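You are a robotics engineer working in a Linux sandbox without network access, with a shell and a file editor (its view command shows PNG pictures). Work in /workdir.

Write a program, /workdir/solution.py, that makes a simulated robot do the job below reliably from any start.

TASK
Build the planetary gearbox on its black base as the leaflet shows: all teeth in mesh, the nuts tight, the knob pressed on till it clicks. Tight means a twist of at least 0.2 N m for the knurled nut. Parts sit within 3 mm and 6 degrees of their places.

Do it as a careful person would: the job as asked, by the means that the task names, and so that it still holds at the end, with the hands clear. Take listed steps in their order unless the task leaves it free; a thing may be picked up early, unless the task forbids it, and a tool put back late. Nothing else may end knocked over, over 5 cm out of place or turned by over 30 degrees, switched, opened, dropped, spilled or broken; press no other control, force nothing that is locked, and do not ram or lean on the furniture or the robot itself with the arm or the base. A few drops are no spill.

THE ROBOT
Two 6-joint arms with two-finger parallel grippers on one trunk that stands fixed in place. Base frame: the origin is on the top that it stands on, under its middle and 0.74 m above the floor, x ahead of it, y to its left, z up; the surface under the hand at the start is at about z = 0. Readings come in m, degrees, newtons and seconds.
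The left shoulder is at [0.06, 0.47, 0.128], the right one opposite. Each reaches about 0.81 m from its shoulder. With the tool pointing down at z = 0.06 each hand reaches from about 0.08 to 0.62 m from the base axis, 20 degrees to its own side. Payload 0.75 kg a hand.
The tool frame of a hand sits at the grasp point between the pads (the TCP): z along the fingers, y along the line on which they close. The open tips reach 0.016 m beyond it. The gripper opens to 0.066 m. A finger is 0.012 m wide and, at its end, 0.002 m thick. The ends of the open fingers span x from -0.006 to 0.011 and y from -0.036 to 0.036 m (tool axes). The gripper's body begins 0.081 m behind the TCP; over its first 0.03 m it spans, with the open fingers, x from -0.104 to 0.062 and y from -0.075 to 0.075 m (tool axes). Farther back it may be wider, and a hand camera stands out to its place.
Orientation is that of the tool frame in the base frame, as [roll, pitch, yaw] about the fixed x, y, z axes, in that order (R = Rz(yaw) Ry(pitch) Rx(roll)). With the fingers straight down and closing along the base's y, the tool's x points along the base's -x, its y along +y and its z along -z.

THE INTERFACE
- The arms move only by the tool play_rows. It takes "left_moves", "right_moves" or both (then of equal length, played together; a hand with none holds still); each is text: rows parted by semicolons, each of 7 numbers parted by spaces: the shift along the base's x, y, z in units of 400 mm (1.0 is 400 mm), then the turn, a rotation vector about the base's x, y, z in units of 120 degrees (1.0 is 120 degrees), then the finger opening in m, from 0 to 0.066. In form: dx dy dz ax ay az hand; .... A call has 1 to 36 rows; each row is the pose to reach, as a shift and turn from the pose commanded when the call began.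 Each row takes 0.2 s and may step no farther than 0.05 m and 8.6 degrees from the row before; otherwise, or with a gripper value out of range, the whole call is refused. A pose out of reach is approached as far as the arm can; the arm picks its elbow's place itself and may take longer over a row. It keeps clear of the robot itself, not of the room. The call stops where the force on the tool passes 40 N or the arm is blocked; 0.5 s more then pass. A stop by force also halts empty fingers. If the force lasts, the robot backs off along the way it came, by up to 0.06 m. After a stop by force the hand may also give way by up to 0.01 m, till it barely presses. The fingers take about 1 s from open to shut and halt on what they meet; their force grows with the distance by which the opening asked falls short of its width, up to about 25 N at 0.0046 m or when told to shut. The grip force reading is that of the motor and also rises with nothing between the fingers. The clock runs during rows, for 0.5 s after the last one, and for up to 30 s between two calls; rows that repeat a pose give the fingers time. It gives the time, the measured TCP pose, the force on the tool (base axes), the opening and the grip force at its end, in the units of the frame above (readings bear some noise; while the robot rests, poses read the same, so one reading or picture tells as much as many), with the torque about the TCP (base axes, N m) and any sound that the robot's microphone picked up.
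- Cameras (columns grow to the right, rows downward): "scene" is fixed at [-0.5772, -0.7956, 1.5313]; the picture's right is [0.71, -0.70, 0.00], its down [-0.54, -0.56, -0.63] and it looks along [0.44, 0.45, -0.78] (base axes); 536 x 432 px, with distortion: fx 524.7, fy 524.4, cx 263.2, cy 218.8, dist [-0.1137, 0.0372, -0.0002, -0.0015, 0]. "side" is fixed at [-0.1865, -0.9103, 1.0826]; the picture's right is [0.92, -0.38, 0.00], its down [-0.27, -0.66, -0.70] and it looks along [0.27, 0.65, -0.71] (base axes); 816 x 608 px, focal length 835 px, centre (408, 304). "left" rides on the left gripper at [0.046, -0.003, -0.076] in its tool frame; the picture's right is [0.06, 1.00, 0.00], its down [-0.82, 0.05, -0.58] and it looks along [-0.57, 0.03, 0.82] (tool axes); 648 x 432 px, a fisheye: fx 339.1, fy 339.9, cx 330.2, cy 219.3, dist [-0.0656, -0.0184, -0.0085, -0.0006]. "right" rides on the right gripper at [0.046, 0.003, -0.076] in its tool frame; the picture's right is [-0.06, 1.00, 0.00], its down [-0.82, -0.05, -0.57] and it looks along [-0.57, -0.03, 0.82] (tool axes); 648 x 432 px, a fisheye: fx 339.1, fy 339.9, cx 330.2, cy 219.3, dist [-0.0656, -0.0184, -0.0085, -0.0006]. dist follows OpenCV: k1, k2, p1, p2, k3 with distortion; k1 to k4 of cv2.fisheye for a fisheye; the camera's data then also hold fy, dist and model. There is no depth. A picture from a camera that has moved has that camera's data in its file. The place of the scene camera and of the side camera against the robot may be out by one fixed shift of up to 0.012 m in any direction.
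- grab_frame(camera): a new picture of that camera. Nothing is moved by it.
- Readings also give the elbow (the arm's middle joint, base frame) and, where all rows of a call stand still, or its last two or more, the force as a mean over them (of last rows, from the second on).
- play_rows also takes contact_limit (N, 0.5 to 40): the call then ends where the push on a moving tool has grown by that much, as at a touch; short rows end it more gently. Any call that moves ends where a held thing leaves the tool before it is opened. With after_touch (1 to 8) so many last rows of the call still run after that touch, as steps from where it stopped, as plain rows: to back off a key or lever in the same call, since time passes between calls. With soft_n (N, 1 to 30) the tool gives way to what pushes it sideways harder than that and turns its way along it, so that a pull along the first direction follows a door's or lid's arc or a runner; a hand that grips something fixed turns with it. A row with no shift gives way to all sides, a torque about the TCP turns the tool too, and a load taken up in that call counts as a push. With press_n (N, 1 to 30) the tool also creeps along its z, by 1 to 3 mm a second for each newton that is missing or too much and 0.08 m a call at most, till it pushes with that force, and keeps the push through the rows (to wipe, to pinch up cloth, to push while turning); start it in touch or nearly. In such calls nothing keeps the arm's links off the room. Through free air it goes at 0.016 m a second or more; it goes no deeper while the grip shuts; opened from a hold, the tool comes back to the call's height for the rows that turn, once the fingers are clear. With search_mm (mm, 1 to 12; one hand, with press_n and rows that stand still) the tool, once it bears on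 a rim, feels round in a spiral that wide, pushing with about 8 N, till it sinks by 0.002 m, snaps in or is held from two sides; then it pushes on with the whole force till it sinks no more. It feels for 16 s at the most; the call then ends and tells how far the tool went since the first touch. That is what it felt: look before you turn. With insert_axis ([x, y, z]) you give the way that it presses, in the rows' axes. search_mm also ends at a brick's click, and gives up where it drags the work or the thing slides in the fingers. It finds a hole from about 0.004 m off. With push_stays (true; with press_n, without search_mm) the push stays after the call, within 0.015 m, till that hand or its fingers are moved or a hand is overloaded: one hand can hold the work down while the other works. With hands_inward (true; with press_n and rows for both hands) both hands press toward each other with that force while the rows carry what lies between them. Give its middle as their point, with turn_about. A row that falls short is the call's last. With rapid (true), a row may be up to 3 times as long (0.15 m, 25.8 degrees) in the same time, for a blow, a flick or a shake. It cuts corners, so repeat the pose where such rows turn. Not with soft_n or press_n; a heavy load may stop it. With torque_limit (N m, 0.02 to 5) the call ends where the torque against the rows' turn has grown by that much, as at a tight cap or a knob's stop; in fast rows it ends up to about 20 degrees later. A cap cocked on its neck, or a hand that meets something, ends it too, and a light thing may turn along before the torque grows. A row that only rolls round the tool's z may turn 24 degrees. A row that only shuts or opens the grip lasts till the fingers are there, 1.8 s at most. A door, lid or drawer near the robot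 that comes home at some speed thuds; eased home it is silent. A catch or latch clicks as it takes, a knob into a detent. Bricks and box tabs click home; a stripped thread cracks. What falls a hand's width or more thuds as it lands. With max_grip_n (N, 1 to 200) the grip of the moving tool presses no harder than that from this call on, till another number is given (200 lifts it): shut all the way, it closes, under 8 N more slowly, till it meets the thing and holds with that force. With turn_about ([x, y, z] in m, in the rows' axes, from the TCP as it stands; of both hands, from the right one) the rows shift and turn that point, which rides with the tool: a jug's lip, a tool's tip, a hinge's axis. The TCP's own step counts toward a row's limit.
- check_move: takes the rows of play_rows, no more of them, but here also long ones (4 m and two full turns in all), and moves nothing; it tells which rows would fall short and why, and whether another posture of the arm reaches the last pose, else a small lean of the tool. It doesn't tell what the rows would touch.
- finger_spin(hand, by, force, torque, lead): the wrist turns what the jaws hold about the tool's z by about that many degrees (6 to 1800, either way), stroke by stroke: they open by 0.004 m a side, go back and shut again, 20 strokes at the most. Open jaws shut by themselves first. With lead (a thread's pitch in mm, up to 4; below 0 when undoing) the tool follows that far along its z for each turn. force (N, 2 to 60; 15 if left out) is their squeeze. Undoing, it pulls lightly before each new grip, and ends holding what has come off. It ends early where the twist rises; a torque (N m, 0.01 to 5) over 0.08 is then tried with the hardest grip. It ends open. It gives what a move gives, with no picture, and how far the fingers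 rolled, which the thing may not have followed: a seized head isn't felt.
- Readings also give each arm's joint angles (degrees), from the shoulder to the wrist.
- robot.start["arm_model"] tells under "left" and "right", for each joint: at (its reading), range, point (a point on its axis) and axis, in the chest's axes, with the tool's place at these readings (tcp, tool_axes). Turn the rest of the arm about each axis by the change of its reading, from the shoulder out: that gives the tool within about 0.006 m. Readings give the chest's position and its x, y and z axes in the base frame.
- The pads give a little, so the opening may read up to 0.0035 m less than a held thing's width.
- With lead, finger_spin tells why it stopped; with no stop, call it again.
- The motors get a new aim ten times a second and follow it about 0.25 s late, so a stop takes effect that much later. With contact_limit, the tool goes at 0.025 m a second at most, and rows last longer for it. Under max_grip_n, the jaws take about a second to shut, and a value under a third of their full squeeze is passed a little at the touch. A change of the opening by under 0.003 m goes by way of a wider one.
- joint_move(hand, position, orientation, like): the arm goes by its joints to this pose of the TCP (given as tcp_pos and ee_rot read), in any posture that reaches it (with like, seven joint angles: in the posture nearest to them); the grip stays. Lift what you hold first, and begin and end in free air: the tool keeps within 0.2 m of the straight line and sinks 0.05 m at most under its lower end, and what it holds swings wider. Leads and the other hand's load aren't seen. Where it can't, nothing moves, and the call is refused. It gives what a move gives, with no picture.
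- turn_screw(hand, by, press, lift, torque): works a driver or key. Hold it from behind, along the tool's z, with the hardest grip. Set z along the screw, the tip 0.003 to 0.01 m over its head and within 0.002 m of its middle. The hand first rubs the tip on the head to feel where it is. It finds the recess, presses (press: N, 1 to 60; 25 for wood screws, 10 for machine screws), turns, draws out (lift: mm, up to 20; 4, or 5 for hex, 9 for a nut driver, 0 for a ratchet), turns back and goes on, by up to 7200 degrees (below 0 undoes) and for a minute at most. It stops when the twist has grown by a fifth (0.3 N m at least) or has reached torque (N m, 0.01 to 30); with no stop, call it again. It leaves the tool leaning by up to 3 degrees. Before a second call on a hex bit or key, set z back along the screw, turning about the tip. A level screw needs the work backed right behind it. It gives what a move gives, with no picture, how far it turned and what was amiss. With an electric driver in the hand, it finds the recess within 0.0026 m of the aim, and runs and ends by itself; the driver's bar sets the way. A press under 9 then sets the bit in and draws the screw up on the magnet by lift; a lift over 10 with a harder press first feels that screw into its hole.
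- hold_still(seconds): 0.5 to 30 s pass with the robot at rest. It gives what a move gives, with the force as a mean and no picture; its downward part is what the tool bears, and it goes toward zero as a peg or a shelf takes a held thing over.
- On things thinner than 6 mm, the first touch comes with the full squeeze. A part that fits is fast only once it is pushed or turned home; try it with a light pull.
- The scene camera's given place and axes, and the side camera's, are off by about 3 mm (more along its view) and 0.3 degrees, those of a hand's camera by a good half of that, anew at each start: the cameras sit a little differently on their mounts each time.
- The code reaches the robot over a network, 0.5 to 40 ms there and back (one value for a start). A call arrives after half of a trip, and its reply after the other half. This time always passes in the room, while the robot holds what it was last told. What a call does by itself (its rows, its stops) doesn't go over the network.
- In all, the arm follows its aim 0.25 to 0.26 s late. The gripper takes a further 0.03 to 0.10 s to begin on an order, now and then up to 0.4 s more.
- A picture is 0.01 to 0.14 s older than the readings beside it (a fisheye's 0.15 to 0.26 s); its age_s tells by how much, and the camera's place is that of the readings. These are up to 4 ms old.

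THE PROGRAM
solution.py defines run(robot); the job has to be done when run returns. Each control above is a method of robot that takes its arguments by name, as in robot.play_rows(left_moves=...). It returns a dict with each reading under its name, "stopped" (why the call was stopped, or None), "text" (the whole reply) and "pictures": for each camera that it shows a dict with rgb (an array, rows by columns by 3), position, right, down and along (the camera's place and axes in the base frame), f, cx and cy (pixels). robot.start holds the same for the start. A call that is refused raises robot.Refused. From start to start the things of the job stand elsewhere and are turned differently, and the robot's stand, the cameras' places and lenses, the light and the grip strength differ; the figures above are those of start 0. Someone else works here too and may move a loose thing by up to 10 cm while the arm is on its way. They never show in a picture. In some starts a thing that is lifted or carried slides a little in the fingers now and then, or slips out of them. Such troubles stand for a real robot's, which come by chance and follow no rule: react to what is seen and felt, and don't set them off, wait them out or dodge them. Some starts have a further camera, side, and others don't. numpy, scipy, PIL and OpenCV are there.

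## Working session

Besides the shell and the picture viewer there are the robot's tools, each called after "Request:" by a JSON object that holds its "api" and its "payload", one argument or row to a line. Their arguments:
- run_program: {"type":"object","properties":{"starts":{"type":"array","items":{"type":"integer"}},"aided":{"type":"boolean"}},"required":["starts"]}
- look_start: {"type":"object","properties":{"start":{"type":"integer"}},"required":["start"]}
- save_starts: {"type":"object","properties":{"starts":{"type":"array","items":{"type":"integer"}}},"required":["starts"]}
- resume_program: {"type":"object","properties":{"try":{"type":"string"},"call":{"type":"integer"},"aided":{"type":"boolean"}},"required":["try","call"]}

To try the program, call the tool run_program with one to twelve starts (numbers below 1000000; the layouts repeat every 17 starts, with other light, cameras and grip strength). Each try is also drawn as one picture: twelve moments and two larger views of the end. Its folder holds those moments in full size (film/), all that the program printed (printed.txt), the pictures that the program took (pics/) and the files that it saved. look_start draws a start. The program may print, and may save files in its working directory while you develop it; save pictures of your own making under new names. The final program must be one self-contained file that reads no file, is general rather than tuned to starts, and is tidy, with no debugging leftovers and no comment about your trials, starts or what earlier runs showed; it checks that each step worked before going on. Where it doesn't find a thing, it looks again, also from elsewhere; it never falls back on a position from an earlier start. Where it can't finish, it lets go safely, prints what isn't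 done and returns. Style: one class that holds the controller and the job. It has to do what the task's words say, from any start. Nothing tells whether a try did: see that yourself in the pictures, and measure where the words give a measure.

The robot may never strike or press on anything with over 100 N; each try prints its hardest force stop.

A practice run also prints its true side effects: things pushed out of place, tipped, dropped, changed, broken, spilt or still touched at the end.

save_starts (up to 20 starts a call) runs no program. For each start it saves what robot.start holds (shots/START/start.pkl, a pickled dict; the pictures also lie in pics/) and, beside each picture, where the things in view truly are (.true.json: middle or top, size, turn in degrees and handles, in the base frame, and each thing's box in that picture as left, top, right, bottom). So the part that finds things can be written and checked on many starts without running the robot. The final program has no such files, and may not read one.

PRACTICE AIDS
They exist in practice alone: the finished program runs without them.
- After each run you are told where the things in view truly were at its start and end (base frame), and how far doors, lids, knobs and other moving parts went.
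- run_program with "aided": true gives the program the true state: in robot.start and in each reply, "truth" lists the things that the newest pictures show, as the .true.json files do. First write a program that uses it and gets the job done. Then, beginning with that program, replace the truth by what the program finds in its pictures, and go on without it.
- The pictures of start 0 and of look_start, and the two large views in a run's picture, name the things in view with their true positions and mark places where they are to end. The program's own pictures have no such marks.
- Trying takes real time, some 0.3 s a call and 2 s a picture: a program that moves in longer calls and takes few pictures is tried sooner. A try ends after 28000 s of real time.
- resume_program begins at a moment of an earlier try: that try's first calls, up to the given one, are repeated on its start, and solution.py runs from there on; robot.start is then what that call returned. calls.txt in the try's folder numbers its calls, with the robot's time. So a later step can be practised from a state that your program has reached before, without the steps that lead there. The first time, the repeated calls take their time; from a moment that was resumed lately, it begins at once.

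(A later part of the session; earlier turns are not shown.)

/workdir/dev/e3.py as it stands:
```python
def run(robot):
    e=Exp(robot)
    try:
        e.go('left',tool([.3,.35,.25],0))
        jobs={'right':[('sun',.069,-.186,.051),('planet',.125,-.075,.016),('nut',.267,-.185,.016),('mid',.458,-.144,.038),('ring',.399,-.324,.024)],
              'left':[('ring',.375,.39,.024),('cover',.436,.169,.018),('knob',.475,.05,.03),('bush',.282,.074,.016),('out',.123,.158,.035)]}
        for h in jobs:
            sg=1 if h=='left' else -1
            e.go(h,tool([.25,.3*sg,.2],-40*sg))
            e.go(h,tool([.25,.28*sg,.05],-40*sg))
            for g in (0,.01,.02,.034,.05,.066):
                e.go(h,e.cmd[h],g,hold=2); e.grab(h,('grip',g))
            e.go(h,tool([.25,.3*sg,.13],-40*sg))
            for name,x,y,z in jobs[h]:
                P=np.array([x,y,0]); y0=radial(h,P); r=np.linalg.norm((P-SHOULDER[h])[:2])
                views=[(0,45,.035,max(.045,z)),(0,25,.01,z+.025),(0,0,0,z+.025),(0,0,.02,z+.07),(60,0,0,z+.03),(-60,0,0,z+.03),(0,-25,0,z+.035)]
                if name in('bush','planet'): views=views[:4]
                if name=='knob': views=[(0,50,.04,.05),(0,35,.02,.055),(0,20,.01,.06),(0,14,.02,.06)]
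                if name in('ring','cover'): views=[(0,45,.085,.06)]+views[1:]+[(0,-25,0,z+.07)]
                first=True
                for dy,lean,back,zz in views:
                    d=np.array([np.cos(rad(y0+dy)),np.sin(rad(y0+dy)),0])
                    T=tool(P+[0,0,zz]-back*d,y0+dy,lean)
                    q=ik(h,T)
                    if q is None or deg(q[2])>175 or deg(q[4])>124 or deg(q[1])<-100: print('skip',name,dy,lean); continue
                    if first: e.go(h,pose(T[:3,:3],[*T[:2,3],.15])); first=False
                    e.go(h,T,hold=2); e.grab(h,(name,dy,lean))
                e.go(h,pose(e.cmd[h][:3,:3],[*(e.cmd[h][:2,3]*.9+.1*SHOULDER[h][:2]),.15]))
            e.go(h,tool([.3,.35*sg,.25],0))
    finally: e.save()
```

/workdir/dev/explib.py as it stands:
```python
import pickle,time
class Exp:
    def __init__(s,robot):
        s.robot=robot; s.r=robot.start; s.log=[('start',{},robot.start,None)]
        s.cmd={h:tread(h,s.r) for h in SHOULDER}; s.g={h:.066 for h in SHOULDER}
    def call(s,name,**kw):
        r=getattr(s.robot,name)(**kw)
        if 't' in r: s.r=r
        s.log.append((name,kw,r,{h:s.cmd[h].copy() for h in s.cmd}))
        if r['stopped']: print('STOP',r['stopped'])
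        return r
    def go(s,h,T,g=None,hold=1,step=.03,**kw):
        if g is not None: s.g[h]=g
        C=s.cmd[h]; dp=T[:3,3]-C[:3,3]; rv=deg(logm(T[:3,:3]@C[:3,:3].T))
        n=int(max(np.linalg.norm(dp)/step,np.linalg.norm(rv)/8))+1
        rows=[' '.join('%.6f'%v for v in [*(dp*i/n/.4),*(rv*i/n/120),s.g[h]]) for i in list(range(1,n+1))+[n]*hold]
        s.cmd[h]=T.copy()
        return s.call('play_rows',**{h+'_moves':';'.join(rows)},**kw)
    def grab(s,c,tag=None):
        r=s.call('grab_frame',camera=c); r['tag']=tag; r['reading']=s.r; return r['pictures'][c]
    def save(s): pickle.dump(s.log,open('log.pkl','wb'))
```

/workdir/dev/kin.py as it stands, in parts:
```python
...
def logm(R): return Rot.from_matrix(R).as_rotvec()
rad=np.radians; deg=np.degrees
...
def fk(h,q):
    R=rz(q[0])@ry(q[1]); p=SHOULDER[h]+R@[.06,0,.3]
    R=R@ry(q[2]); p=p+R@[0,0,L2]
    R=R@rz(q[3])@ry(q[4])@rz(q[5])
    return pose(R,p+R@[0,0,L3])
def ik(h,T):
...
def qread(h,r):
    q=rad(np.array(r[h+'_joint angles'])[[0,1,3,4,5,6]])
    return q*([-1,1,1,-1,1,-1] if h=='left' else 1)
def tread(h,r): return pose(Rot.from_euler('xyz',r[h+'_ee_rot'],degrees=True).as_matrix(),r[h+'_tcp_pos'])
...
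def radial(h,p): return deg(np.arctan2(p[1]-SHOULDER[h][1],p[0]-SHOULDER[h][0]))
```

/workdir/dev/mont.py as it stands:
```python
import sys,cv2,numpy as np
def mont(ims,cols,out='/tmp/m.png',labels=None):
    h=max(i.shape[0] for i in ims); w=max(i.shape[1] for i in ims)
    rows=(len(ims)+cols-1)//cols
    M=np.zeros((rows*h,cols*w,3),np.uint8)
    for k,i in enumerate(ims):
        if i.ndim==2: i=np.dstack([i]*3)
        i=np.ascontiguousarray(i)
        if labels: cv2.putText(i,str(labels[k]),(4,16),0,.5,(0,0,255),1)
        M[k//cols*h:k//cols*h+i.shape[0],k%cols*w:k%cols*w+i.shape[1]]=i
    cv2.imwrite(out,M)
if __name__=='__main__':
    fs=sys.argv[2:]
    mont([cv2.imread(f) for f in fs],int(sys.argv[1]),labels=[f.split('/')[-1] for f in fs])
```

View /tmp/m.png

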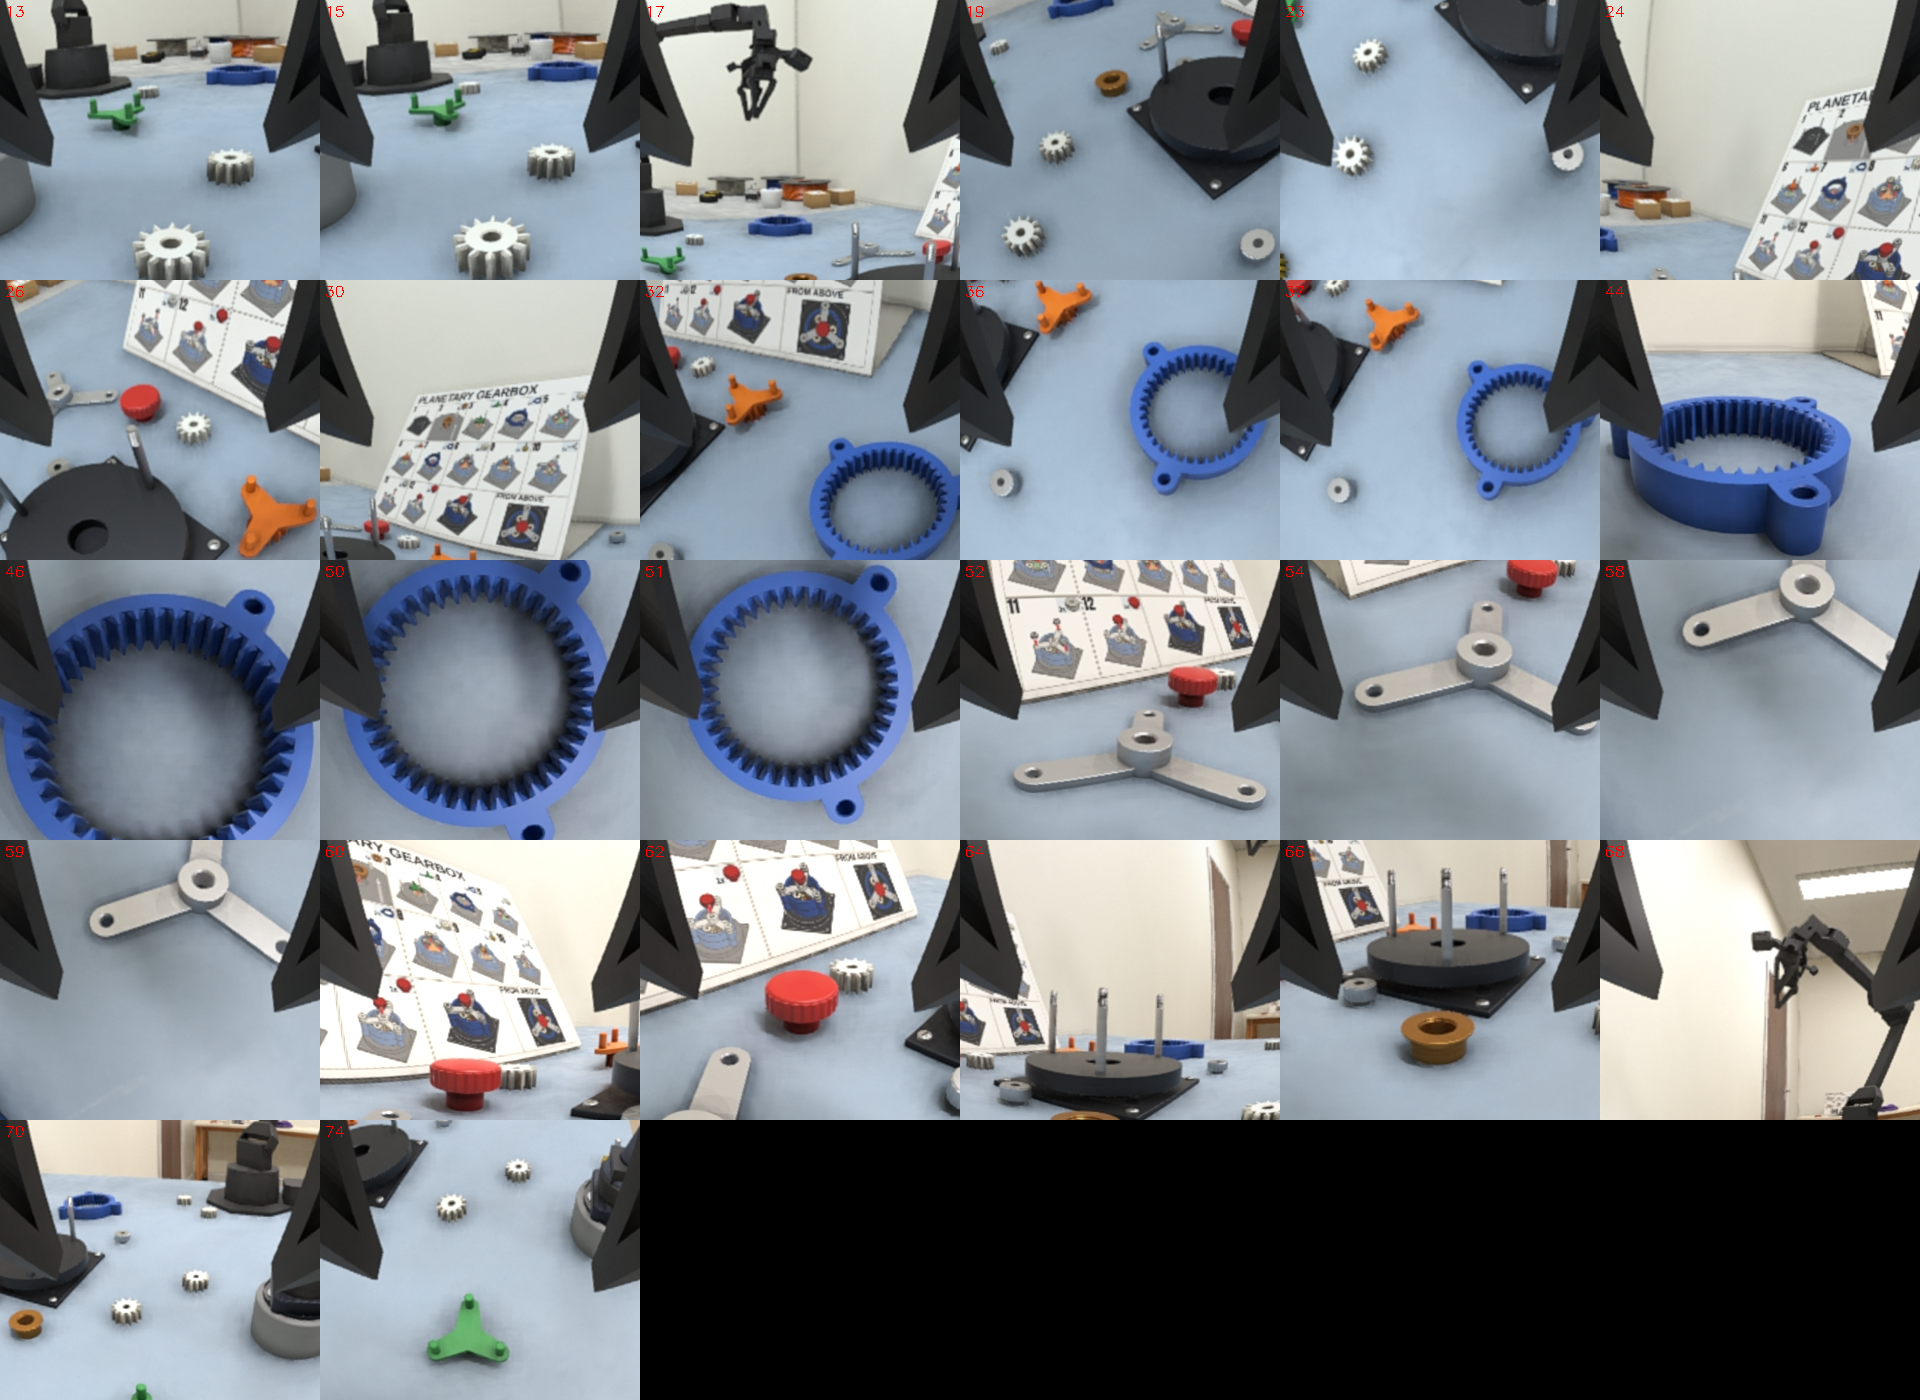

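```bash
cd /workdir; cat > /tmp/c.py <<'E'
import sys; sys.path.insert(0,'dev')
from kin import *
import pickle
np.set_printoptions(suppress=True,linewidth=200,precision=1)
L=pickle.load(open('runs/004_start12/log.pkl','rb'))
base=set(L[1][2].keys())
for i,(n,kw,r,c) in enumerate(L):
    if n=='play_rows':
        h=list(kw)[0][:-6]
        ex={k:r[k] for k in r if k not in base and 'allow' not in k}
        lines=[l for l in r['text'].split('\n') if l.split(':')[0] not in base and 'allow' not in l]
        if ex or lines: print(i,h,c[h][:3,3]*1000,deg(ik(h,c[h])),deg(qread(h,r)),(tread(h,r)[:3,3]-c[h][:3,3])*1000,lines)
E
python3 /tmp/c.py | cut -c1-700 | head -24
```

```text
4 right [ 250. -280.   50.] [ 45.   -5.5 133.1  -0.   52.5   5. ] [ 44.2  -7.6 133.4   1.1  53.5   3.5] [-2.3 -3.   7.9] ['left_mean force: [6.57, -4.14, 3.13]', 'right_mean force: [0.72, 0.83, 3.39]']
6 right [ 250. -280.   50.] [ 45.   -5.5 133.1  -0.   52.5   5. ] [ 44.2  -7.5 133.4   1.1  53.4   3.5] [-2.  -2.8  7.8] ['left_mean force: [6.19, -3.91, 2.68]', 'right_mean force: [0.38, 0.73, 1.11]']
8 right [ 250. -280.   50.] [ 45.   -5.5 133.1  -0.   52.5   5. ] [ 44.2  -7.5 133.4   1.1  53.6   3.5] [-2.5 -3.2  7.9] ['left_mean force: [5.66, -3.39, 2.43]', 'right_mean force: [-0.97, -0.88, -1.08]']
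10 right [ 250. -280.   50.] [ 45.   -5.5 133.1  -0.   52.5   5. ] [ 44.2  -7.5 133.4   1.2  53.4   3.5] [-2.2 -2.9  7.9] ['left_mean force: [5.41, -3.36, 1.78]', 'right_mean force: [0.02, 0.22, 1.13]']
12 right [ 250. -280.   50.] [ 45.   -5.5 133.1  -0.   52.5   5. ] [ 44.2  -7.5 133.4   1.2  53.4   3.5] [-2.2 -2.9  7.8] ['left_mean force: [5.05, -2.95, 1.92]', 'right_mean force: [-0.65, -0.48, 0.22]']
14 right [ 250. -280.   50.] [ 45.   -5.5 133.1  -0.   52.5   5. ] [ 44.2  -7.5 133.4   1.2  53.5   3.5] [-2.2 -2.9  7.9] ['left_mean force: [4.8, -2.89, 1.31]', 'right_mean force: [-1.22, -0.99, -0.35]']
18 right [  67.9 -221.    51. ] [ 88.2 -27.5 167.4 180.    5.  180. ] [ 88.1 -33.8 165.6  18.3   2.7 -18.4] [-2.4 -0.1 19.9] ["right hand out of reach, approached as far as the arm can: row 4 (row 4: the arm can't take that pose from this posture; short by 0.008 m and 0.0 degrees)"]
20 right [  68.7 -196.    76. ] [ 88.2 -21.9 146.8  -0.   30.1   0. ] [ 87.4 -25.2 145.7   2.7  34.5  -2.9] [-1.5 -4.8 16. ] ['left_mean force: [3.69, -2.33, 1.11]', 'right_mean force: [0.13, -6.49, -2.38]']
22 right [  69. -186.   76.] [ 88.2  -6.  127.5   0.   58.5   0. ] [ 87.7  -8.5 126.9   1.2  61.4  -1. ] [-1.1 -4.6 15.5] ['left_mean force: [3.83, -2.5, 0.89]', 'right_mean force: [0.12, -7.3, -2.2]']
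24 right [  68.4 -206.   121. ] [ 88.2 -13.9 126.    0.   67.9   0. ] [ 87.7 -14.4 124.6   1.2  70.9  -0.7] [-2.  -2.9  9.4] ['left_mean force: [3.63, -2.04, 0.81]', 'right_mean force: [0.89, 0.29, -6.28]']
26 right [  69. -186.   81.] [ 88.2  -6.5 127.    0.   59.5 -60. ] [ 87.6  -8.3 124.7   1.4  64.5 -61.1] [-1.9 -2.5 19.5] ['left_mean force: [3.35, -1.83, 0.51]', 'right_mean force: [-0.53, -0.39, 3.96]']
28 right [  69. -186.   81.] [ 88.2  -6.5 127.   -0.   59.5  60. ] [ 88.6  -8.2 126.2  -0.1  62.2  60.7] [-1.8 -3.2 12.4] ['left_mean force: [3.29, -1.3, 0.28]', 'right_mean force: [0.4, 8.38, -0.75]']
30 right [  69. -186.   86.] [ 88.2   9.2 110.2   0.   85.5   0. ] [ 87.8   7.1 109.8   0.9  88.2  -0.2] [-1.8 -4.8 15.8] ['left_mean force: [3.06, -1.44, 0.25]', 'right_mean force: [-0.02, -9.49, -1.86]']
34 right [ 119.3 -109.5   45. ] [  80.7   -2.1  146.4  180.     9.3 -180. ] [ 80.  -10.7 143.8  34.2   2.2 -34.6] [-0.5 -2.  42.7] ["right hand out of reach, approached as far as the arm can: row 4 (row 4: the arm can't take that pose from this posture; short by 0.023 m and 0.0 degrees)"]
36 right [123.4 -84.9  41. ] [ 80.7   4.4 127.6   0.   23.1  -0. ] [ 80.  -10.4 143.9  36.6   2.1 -37. ] [ -4.7 -26.9  45.2] ["right hand out of reach, approached as far as the arm can: row 1 (row 1: the arm can't take that pose from this posture; short by 0.008 m and 6.0 degrees)"]
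38 right [125. -75.  41.] [ 80.7  16.9 104.6   0.   58.5  -0. ] [ 79.9 -10.4 143.9  37.6   2.6 -38.4] [ -6.8 -37.7  44.2] ["right hand out of reach, approached as far as the arm can: row 1 (row 1: the arm can't take that pose from this posture; short by 0.003 m and 6.0 degrees)"]
40 right [121.8 -94.7  86. ] [ 80.7   9.6 105.7   0.   64.7  -0. ] [ 79.6 -19.9 143.3   7.8  13.9  -8.5] [ -7.  -39.4  33.3] ['left_mean force: [2.43, -1.42, 0.04]', 'right_mean force: [0.15, -0.12, -7.3]']
43 right [ 246.4 -213.3  150. ] [ 54.  -29.5 144.6   0.   19.9  -0. ] [ 66.  -46.1 156.3  20.6   5.1 -24.3] [-75.2   8.3  41.1] ["right hand out of reach, approached as far as the arm can: row 4 (row 4: the arm can't take that pose from this posture; short by 0.016 m and 5.0 degrees)"]
44 right [ 246.4 -213.3   45. ] [  54.   -10.1  155.7  180.    10.6 -180. ] [ 66.6 -45.9 157.9  25.1   2.2 -28.2] [-75.6   7.7 140.6] ["right hand out of reach, approached as far as the arm can: row 1 (row 1: the arm can't take that pose from this posture; short by 0.015 m and 0.0 degrees)"]
46 right [ 261.1 -193.1   41. ] [ 54.   -3.3 137.5   0.   20.8  -0. ] [ 61.7 -34.3 143.   16.3  26.5 -17.8] [-77.8   4.7 134.2] ['left_mean force: [2.13, -1.17, 0.03]', 'right_mean force: [-3.93, -4.87, -3.88]']
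48 right [ 267. -185.   41.] [ 54.    9.3 116.1   0.   54.6  -0. ] [ 59.5 -20.1 123.8  12.7  56.  -10.3] [-78.5   4.7 134.9] ['left_mean force: [1.83, -1.07, 0.11]', 'right_mean force: [-4.31, -5.6, -4.27]']
50 right [ 255.2 -201.2   86. ] [ 54.    1.4 116.6   0.   62.   -0. ] [ 59.1 -23.7 118.8  11.8  65.6  -8.4] [-73.5   7.1 129.3] ['left_mean force: [1.69, -0.9, 0.24]', 'right_mean force: [-0.21, 0.91, -6.49]']
52 right [ 267. -185.   46.] [ 54.    8.7 115.7   0.   55.5 -60. ] [ 51.   -6.8 110.   23.8  80.6 -78. ] [-76.3   3.4 135.6] ['left_mean force: [1.75, -0.73, 0.29]', 'right_mean force: [-5.98, -6.09, -4.26]']
54 right [ 267. -185.   46.] [ 54.    8.7 115.7  -0.   55.5  60. ] [ 77.  -17.  120.  -20.1  63.2  79.4] [-76.8   4.8 135.7] ['left_mean force: [1.57, -0.68, 0.07]', 'right_mean force: [-0.76, -7.52, -4.31]']Exception ignored on flushing sys.stdout:
BrokenPipeError: [Errno 32] Broken pipe
```

```bash
cd /workdir; cat >> dev/kin.py <<'E'
def jac(h,q):
    T=fk(h,q); J=np.zeros((6,6))
    for j in range(6):
        d=q.copy(); d[j]+=1e-5; U=fk(h,d)
        J[:3,j]=(U[:3,3]-T[:3,3])/1e-5; J[3:,j]=logm(U[:3,:3]@T[:3,:3].T)/1e-5
    return J
E
cat > /tmp/c.py <<'E'
import sys; sys.path.insert(0,'dev')
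from kin import *
import pickle
np.set_printoptions(suppress=True,linewidth=200,precision=2)
L=pickle.load(open('runs/003_start12/log.pkl','rb'))
h='right'; E=[];Tq=[]
for i,(n,kw,r,c) in enumerate(L[2:245]):
    if n=='play_rows':
        q=qread(h,r); E.append(deg(ik(h,c[h])-q)); Tq.append(jac(h,q).T@np.r_[r[h+'_force'],r[h+'_wrist_torque']])
E=np.array(E);Tq=np.array(Tq)
for j in range(6):
    a=np.polyfit(E[:,j],Tq[:,j],1); print(j,a,np.std(Tq[:,j]-np.polyval(a,E[:,j])).round(3),E[:,j].min().round(2),E[:,j].max().round(2),Tq[:,j].min().round(2),Tq[:,j].max().round(2))
    print('  e',E[1+32*j:33+32*j,j].round(1)); print('  t',Tq[1+32*j:33+32*j,j].round(1))
E
python3 /tmp/c.py
python3 - <<'E'
s=open('dev/e3.py').read()
s=s.replace("or deg(q[1])<-100","or abs(q[3])>1 or deg(q[4])<8")
s=s.replace("for g in (0,.01,.02,.034,.05,.066):","for g in ():")
s=s.replace("('sun',.069,-.186,.051),('planet',.125,-.075,.016),('nut',.267,-.185,.016),('mid',.458,-.144,.038),('ring',.399,-.324,.024)","('sun',-.004,-.124,.051),('planet',.187,.011,.016),('nut',.267,-.185,.016),('mid',.458,-.144,.038),('nut2',.655,-.289,.016)")
s=s.replace("('ring',.375,.39,.024),","")
s=s.replace("                first=True","                if name=='nut2': views=[(0,58,.025,.03),(0,45,.02,.03),(0,30,.01,.035)]\n                if name=='sun':\n                    t=[t for t in e.call('grab_frame',camera='side')['truth'] if t['name']=='sun gear'][0]; P=np.array(t['centre'])*[1,1,0]; y0=radial(h,P); views+=[(0,30,.01,.04),(0,0,0,.04)]\n                if name=='out': views+=[(0,32,.02,.045)]\n                first=True")
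open('dev/e3.py','w').write(s)
import pickle
L=pickle.load(open('runs/004_start12/log.pkl','rb'))
last=None
for i,(n,kw,r,c) in enumerate(L):
    for t in r['truth']:
        if t['name']=='sun gear' and t['centre']!=last: last=t['centre']; print(i,n,r.get('t'),t)
E
cat dev/kin.py dev/explib.py dev/e3.py > solution.py
```

```text
0 [-0.52  0.21] 0.276 0.14 0.69 -0.88 0.74
  e [0.4 0.5 0.6 0.5 0.6 0.6 0.6 0.6 0.4 0.2 0.2 0.1 0.2 0.2 0.3 0.2 0.2 0.3 0.3 0.2 0.3 0.2 0.3 0.3 0.5 0.5 0.6 0.6 0.7 0.6 0.7 0.6]
  t [-0.3 -0.3 -0.1 -0.3 -0.1 -0.3 -0.2 -0.5 -0.5  0.3 -0.   0.2  0.1  0.2  0.6 -0.   0.1  0.4  0.3  0.1  0.1  0.1 -0.  -0.1  0.1 -0.3 -0.2 -0.3  0.4 -0.3 -0.3  0. ]
1 [-0.43  0.1 ] 0.979 -1.69 0.81 -2.17 2.46
  e [-0.4 -0.2  0.   0.2  0.4  0.6  0.8  0.8  0.6  0.4  0.2  0.  -0.2 -0.4 -0.6 -0.8 -1.  -1.1 -1.3 -1.5 -1.7 -1.3 -1.4 -1.5 -1.3 -1.1 -0.9 -0.6 -0.4 -0.2  0.   0.2]
  t [-0.7  0.7 -1.4  0.5 -1.6 -1.1 -1.6  1.7  1.7  0.8  1.5 -0.4  0.3 -0.   2.5  0.6  1.4  0.8  1.4  2.3  2.5 -0.1 -0.2  0.9  0.4 -1.1  1.8 -1.1 -0.8  0.5  0.2 -1.3]
2 [-5.75 -1.23] 1.705 -0.8 0.5 -4.53 4.52
  e [-0.1  0.1  0.   0.2  0.  -0.1 -0.1 -0.1 -0.5 -0.7 -0.7 -0.5 -0.4 -0.4 -0.7 -0.5 -0.5 -0.5 -0.6 -0.6 -0.5 -0.5 -0.8 -0.7 -0.4 -0.1  0.   0.1  0.2  0.1 -0.1  0.2]
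  t [ 0.4  0.7 -2.9 -2.2 -2.9 -3.1 -2.8 -2.8  0.9  1.7  3.4  3.6  3.4  3.4  2.6  1.8  2.9  3.3  3.4  3.4  3.7  1.6  3.   0.9  1.   2.4 -2.6 -3.  -2.4  0.7 -2.4 -2.3]
3 [-0.15 -0.15] 0.123 -1.6 -0.7 -0.35 0.34
  e [-1.  -1.  -0.9 -0.9 -0.7 -0.8 -0.8 -0.7 -1.1 -1.2 -1.2 -1.5 -1.3 -1.3 -1.6 -1.4 -1.3 -1.3 -1.3 -1.4 -1.3 -1.3 -1.3 -1.4 -1.  -0.9 -0.9 -1.  -1.  -0.9 -1.  -1. ]
  t [-0.  -0.   0.  -0.1 -0.1 -0.  -0.1 -0.2 -0.2  0.1 -0.3 -0.1  0.1 -0.1  0.1 -0.   0.3  0.2  0.1 -0.1 -0.   0.2  0.  -0.  -0.   0.  -0.1 -0.2 -0.  -0.2 -0.2 -0.2]
4 [-1.52 -1.22] 1.215 -1.11 0.09 -3.0 2.66
  e [-0.3 -0.5 -0.3 -0.1 -0.4 -0.3  0.1 -0.4 -0.8 -0.7 -0.7 -0.7 -0.7 -0.5 -0.9 -1.  -1.  -1.1 -1.  -0.9 -0.8 -0.6 -1.  -1.  -0.5 -0.3 -0.1 -0.1 -0.2 -0.  -0.1 -0.3]
  t [-0.7  0.6 -0.7 -1.6 -0.3 -0.2 -1.8  1.2  1.4  0.1  0.2 -0.   0.2  0.2  1.7  1.6  1.   2.1  1.6  0.8 -0.2 -0.1  1.9  0.4 -1.5 -0.  -0.3 -0.6 -0.3 -0.7 -1.   0.1]
5 [-0.03  0.02] 0.023 0.14 1.04 -0.06 0.07
  e [0.8 1.  0.7 1.  0.6 0.8 0.9 0.8 0.2 0.2 0.1 0.1 0.2 0.1 0.5 0.4 0.2 0.1 0.1 0.5 0.6 0.5 0.4 0.2 0.8 0.9 0.8 0.8 1.  1.  0.9 1. ]
  t [-0.1 -0.  -0.  -0.  -0.  -0.   0.   0.  -0.  -0.   0.   0.   0.   0.1  0.   0.   0.   0.   0.   0.  -0.   0.   0.   0.  -0.   0.  -0.1  0.  -0.  -0.  -0.  -0. ]
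0 start 0.0 {'name': 'sun gear', 'centre': [0.069, -0.186, 0.026], 'size': [0.034, 0.034, 0.051], 'yaw': 21.0, 'tilt': 0, 'foot_top_z': [0.0, 0.051]}
18 play_rows 20.9 {'name': 'sun gear', 'centre': [0.001, -0.129, 0.026], 'size': [0.034, 0.034, 0.051], 'yaw': 26.0, 'tilt': 0, 'foot_top_z': [0.0, 0.051]}
19 grab_frame None {'name': 'sun gear', 'centre': [-0.004, -0.124, 0.026], 'size': [0.034, 0.034, 0.051], 'yaw': 26.0, 'tilt': 0, 'foot_top_z': [0.0, 0.051]}
```

```bash
cd /workdir; python3 - <<'E'
s=open('dev/e3.py').read()
s=s.replace("                    d=np.array([np.cos(rad(y0+dy))","                    if name=='sun':\n                        t=[t for t in e.call('grab_frame',camera='scene')['truth'] if t['name']=='sun gear'][0]; P=np.array(t['centre'])*[1,1,0]; y0=radial(h,P)\n                        if np.hypot(*P[:2])<.15 and (dy or lean<0): continue\n                        if zz<.05: back=.035\n                    d=np.array([np.cos(rad(y0+dy))")
open('dev/e3.py','w').write(s)
E
cat dev/kin.py dev/explib.py dev/e3.py > solution.py
```

```text
(no output)
```

Request:
{"api": "run_program", "payload": {
  "starts": [29],
  "aided": true
}}

```text
start 29: the program ran to its end; ended at 148 s after 125 calls; force stops 0; side effects: none; picture: runs/005_start29/film.png
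truly, at the start (base frame, m): bronze bush middle [0.282, 0.074, 0.008], turned 171.0 degrees; output carrier middle [0.123, 0.158, 0.017], turned -76.0 degrees; middle carrier middle [0.458, -0.144, 0.019], turned -52.0 degrees; planet gear middle [0.177, 0.324, 0.008], turned -89.0 degrees; planet gear middle [0.187, 0.011, 0.008], turned 154.0 degrees; planet gear middle [0.497, -0.016, 0.008], turned 178.0 degrees; planet gear middle [0.145, -0.343, 0.008], turned 178.0 degrees; planet gear middle [0.125, -0.075, 0.008], turned -15.0 degrees; planet gear middle [0.21, -0.414, 0.008], turned -36.0 degrees; ring gear middle [0.375, 0.39, 0.012], turned -141.0 degrees; ring gear middle [0.399, -0.324, 0.012], turned -152.0 degrees; sun gear middle [0.069, -0.186, 0.026], turned 21.0 degrees; gearbox cover middle [0.436, 0.169, 0.009], turned -16.0 degrees; knurled nut middle [0.37, 0.045, 0.008], turned -94.0 degrees; knurled nut middle [0.267, -0.185, 0.008], turned -87.0 degrees; knurled nut middle [0.655, -0.289, 0.008], turned 126.0 degrees
truly, at the end (base frame, m): bronze bush middle [0.282, 0.074, 0.008], turned 171.0 degrees; output carrier middle [0.047, 0.1, 0.017], turned -77.0 degrees; middle carrier middle [0.458, -0.144, 0.019], turned -52.0 degrees; planet gear middle [0.177, 0.324, 0.008], turned -89.0 degrees; planet gear middle [0.187, 0.011, 0.008], turned 154.0 degrees; planet gear middle [0.497, -0.016, 0.008], turned 178.0 degrees; planet gear middle [0.145, -0.343, 0.008], turned 178.0 degrees; planet gear middle [0.125, -0.075, 0.008], turned -15.0 degrees; planet gear middle [0.21, -0.414, 0.008], turned -36.0 degrees; ring gear middle [0.375, 0.39, 0.012], turned -141.0 degrees; ring gear middle [0.399, -0.324, 0.012], turned -152.0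 degrees; sun gear middle [0.069, -0.186, 0.026], turned 21.0 degrees; gearbox cover middle [0.436, 0.169, 0.009], turned -16.0 degrees; knurled nut middle [0.37, 0.045, 0.008], turned -94.0 degrees; knurled nut middle [0.267, -0.185, 0.008], turned -87.0 degrees; knurled nut middle [0.655, -0.289, 0.008], turned 126.0 degrees
skip sun 0 45
skip planet 0 45
skip nut 0 45
skip mid 0 45
skip mid 0 -25
skip nut2 0 58
skip cover 0 45
skip knob 0 50
skip bush 0 45
skip out 0 45
```

```bash
cd /workdir; cat > /tmp/c.py <<'E'
import sys; sys.path.insert(0,'dev')
from kin import *
from mont import mont
import pickle
L=pickle.load(open('runs/005_start29/log.pkl','rb'))
G=[r for n,kw,r,c in L if n=='grab_frame' and 'tag' in r]
print([(i,)+g['tag'] for i,g in enumerate(G)])
idx=[i for i,g in enumerate(G) if g['tag'][1]==0 and (g['tag'][2] not in(0,25,35,14) or (g['tag'][2] in (0,) and G[i-1]['tag'][2]!=0))]
mont([list(G[i]['pictures'].values())[0]['rgb'][10:270,180:480,::-1][::-1,::-1] for i in idx],6,labels=idx)
E
python3 /tmp/c.py
```

```text
[(0, 'sun', 0, 25), (1, 'sun', 0, 0), (2, 'sun', 0, 0), (3, 'sun', 60, 0), (4, 'sun', -60, 0), (5, 'sun', 0, -25), (6, 'sun', 0, 30), (7, 'sun', 0, 0), (8, 'planet', 0, 25), (9, 'planet', 0, 0), (10, 'planet', 0, 0), (11, 'nut', 0, 25), (12, 'nut', 0, 0), (13, 'nut', 0, 0), (14, 'nut', 60, 0), (15, 'nut', -60, 0), (16, 'nut', 0, -25), (17, 'mid', 0, 25), (18, 'mid', 0, 0), (19, 'mid', 0, 0), (20, 'mid', 60, 0), (21, 'mid', -60, 0), (22, 'nut2', 0, 45), (23, 'nut2', 0, 30), (24, 'cover', 0, 25), (25, 'cover', 0, 0), (26, 'cover', 0, 0), (27, 'cover', 60, 0), (28, 'cover', -60, 0), (29, 'cover', 0, -25), (30, 'cover', 0, -25), (31, 'knob', 0, 35), (32, 'knob', 0, 20), (33, 'knob', 0, 14), (34, 'bush', 0, 25), (35, 'bush', 0, 0), (36, 'bush',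 0, 0), (37, 'out', 0, 25), (38, 'out', 0, 0), (39, 'out', 0, 0), (40, 'out', 60, 0), (41, 'out', -60, 0), (42, 'out', 0, -25), (43, 'out', 0, 32)]
```

View /tmp/m.png

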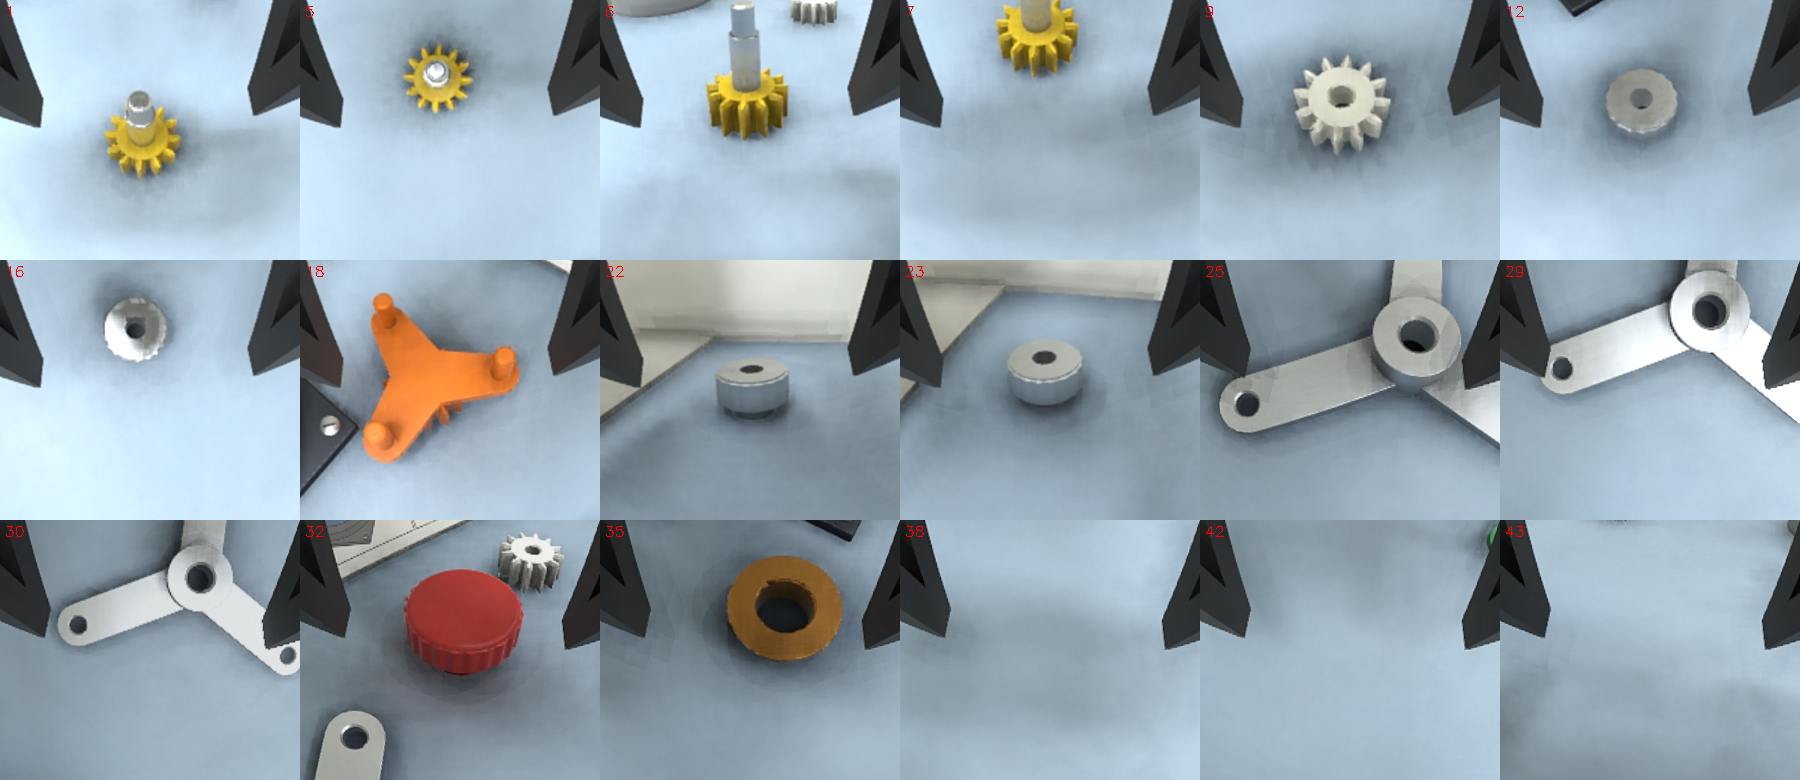

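```bash
cd /workdir; cat > /tmp/c.py <<'E'
import sys; sys.path.insert(0,'dev')
from kin import *
from mont import mont
import pickle
L=pickle.load(open('runs/005_start29/log.pkl','rb'))
G=[r for n,kw,r,c in L if n=='grab_frame' and 'tag' in r]
L=pickle.load(open('runs/004_start12/log.pkl','rb'))
H=[r for n,kw,r,c in L if n=='grab_frame' and 'tag' in r]
L=pickle.load(open('runs/003_start12/log.pkl','rb'))
K=[r for n,kw,r,c in L if n=='grab_frame' and 'tag' in r]
def crop(g,u,v,w=75):
    im=list(g['pictures'].values())[0]['rgb'][:,:,::-1]
    im=cv2.getRectSubPix(np.ascontiguousarray(im),(2*w,2*w),(u+.5,v+.5))[::-1,::-1]
    return cv2.resize(im,(480,480),interpolation=cv2.INTER_CUBIC)
mont([crop(G[6],335,200),crop(G[9],338,167,55),crop(G[22],328,140,50),crop(G[17],330,150,95),crop(H[46],260,240,70),crop(H[66],332,112,45),crop(K[61],315,235,50),crop(H[60],345,68,50)],4)
E
python3 /tmp/c.py
```

```text
(no output)
```

View /tmp/m.png

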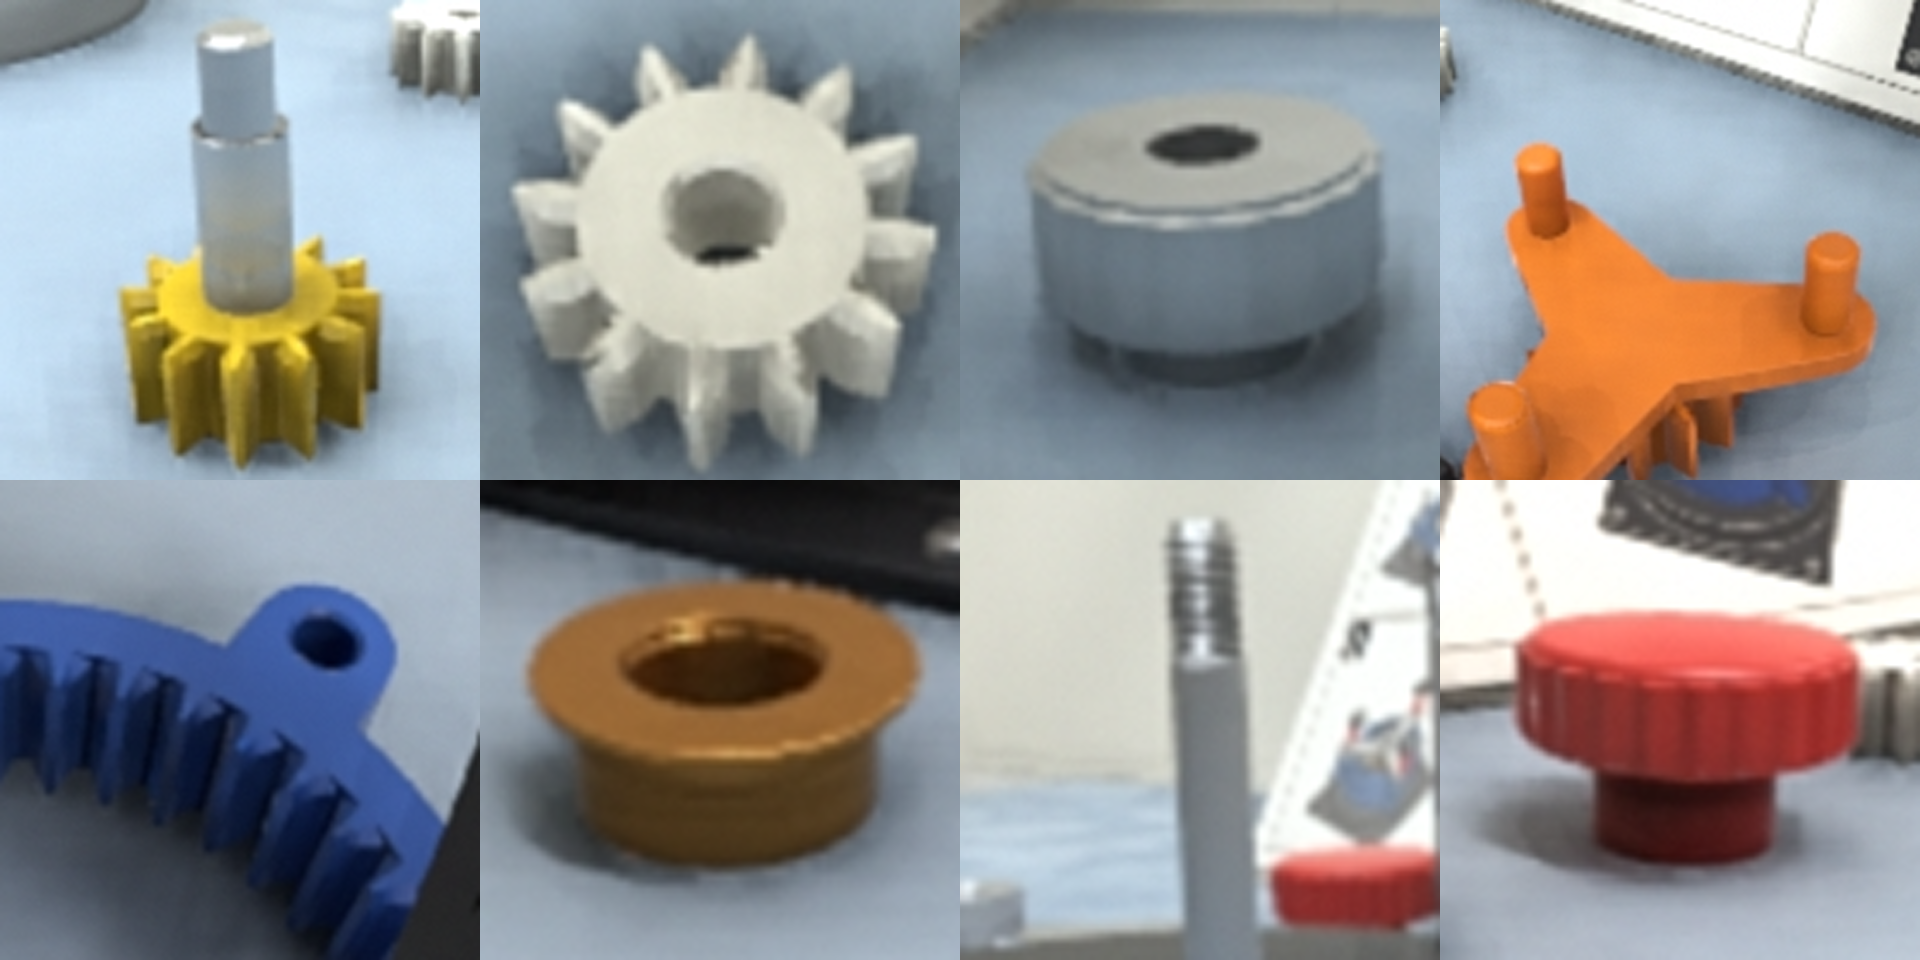

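```bash
cd /workdir; cat > dev/util.py <<'E'
import pickle,glob,cv2,numpy as np
from mont import mont
np.set_printoptions(suppress=True,linewidth=200,precision=2)
def grabs(n):
    L=pickle.load(open(glob.glob(f'/workdir/runs/{n:03d}_*/log.pkl')[0],'rb'))
    return [r for n,kw,r,c in L if n=='grab_frame' and 'tag' in r]
def pic(g): return list(g['pictures'].values())[0]
def hand(g): return list(g['pictures'])[0]
def bgr(g): return np.ascontiguousarray(pic(g)['rgb'][:,:,::-1])
def grid(im,step=50,s=1,o=(0,0)):
    im=im.copy()
    for x in range(0,2000,step):
        cv2.line(im,(int((x-o[0]+.5)*s),0),(int((x-o[0]+.5)*s),3000),(0,255,255),1); cv2.putText(im,str(x),(int((x-o[0])*s)+2,10),0,.35,(0,0,255))
        cv2.line(im,(0,int((x-o[1]+.5)*s)),(3000,int((x-o[1]+.5)*s)),(0,255,255),1); cv2.putText(im,str(x),(2,int((x-o[1])*s)-2),0,.35,(0,0,255))
    return im
E
cat > /tmp/c.py <<'E'
import sys; sys.path.insert(0,'dev')
from util import *
H=grabs(4)
f=lambda g:grid(cv2.resize((255*(bgr(g)[120:,:360]/255.)**.5).astype('u1'),None,fx=1.8,fy=1.8,interpolation=cv2.INTER_CUBIC),50,1.8,(0,120))
mont([f(H[i]) for i in (1,3,5)],3)
print([H[i]['reading']['right_opening'] for i in range(6)])
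E
python3 /tmp/c.py
```

```text
[0.0, 0.0097, 0.0202, 0.0338, 0.0499, 0.0654]
```

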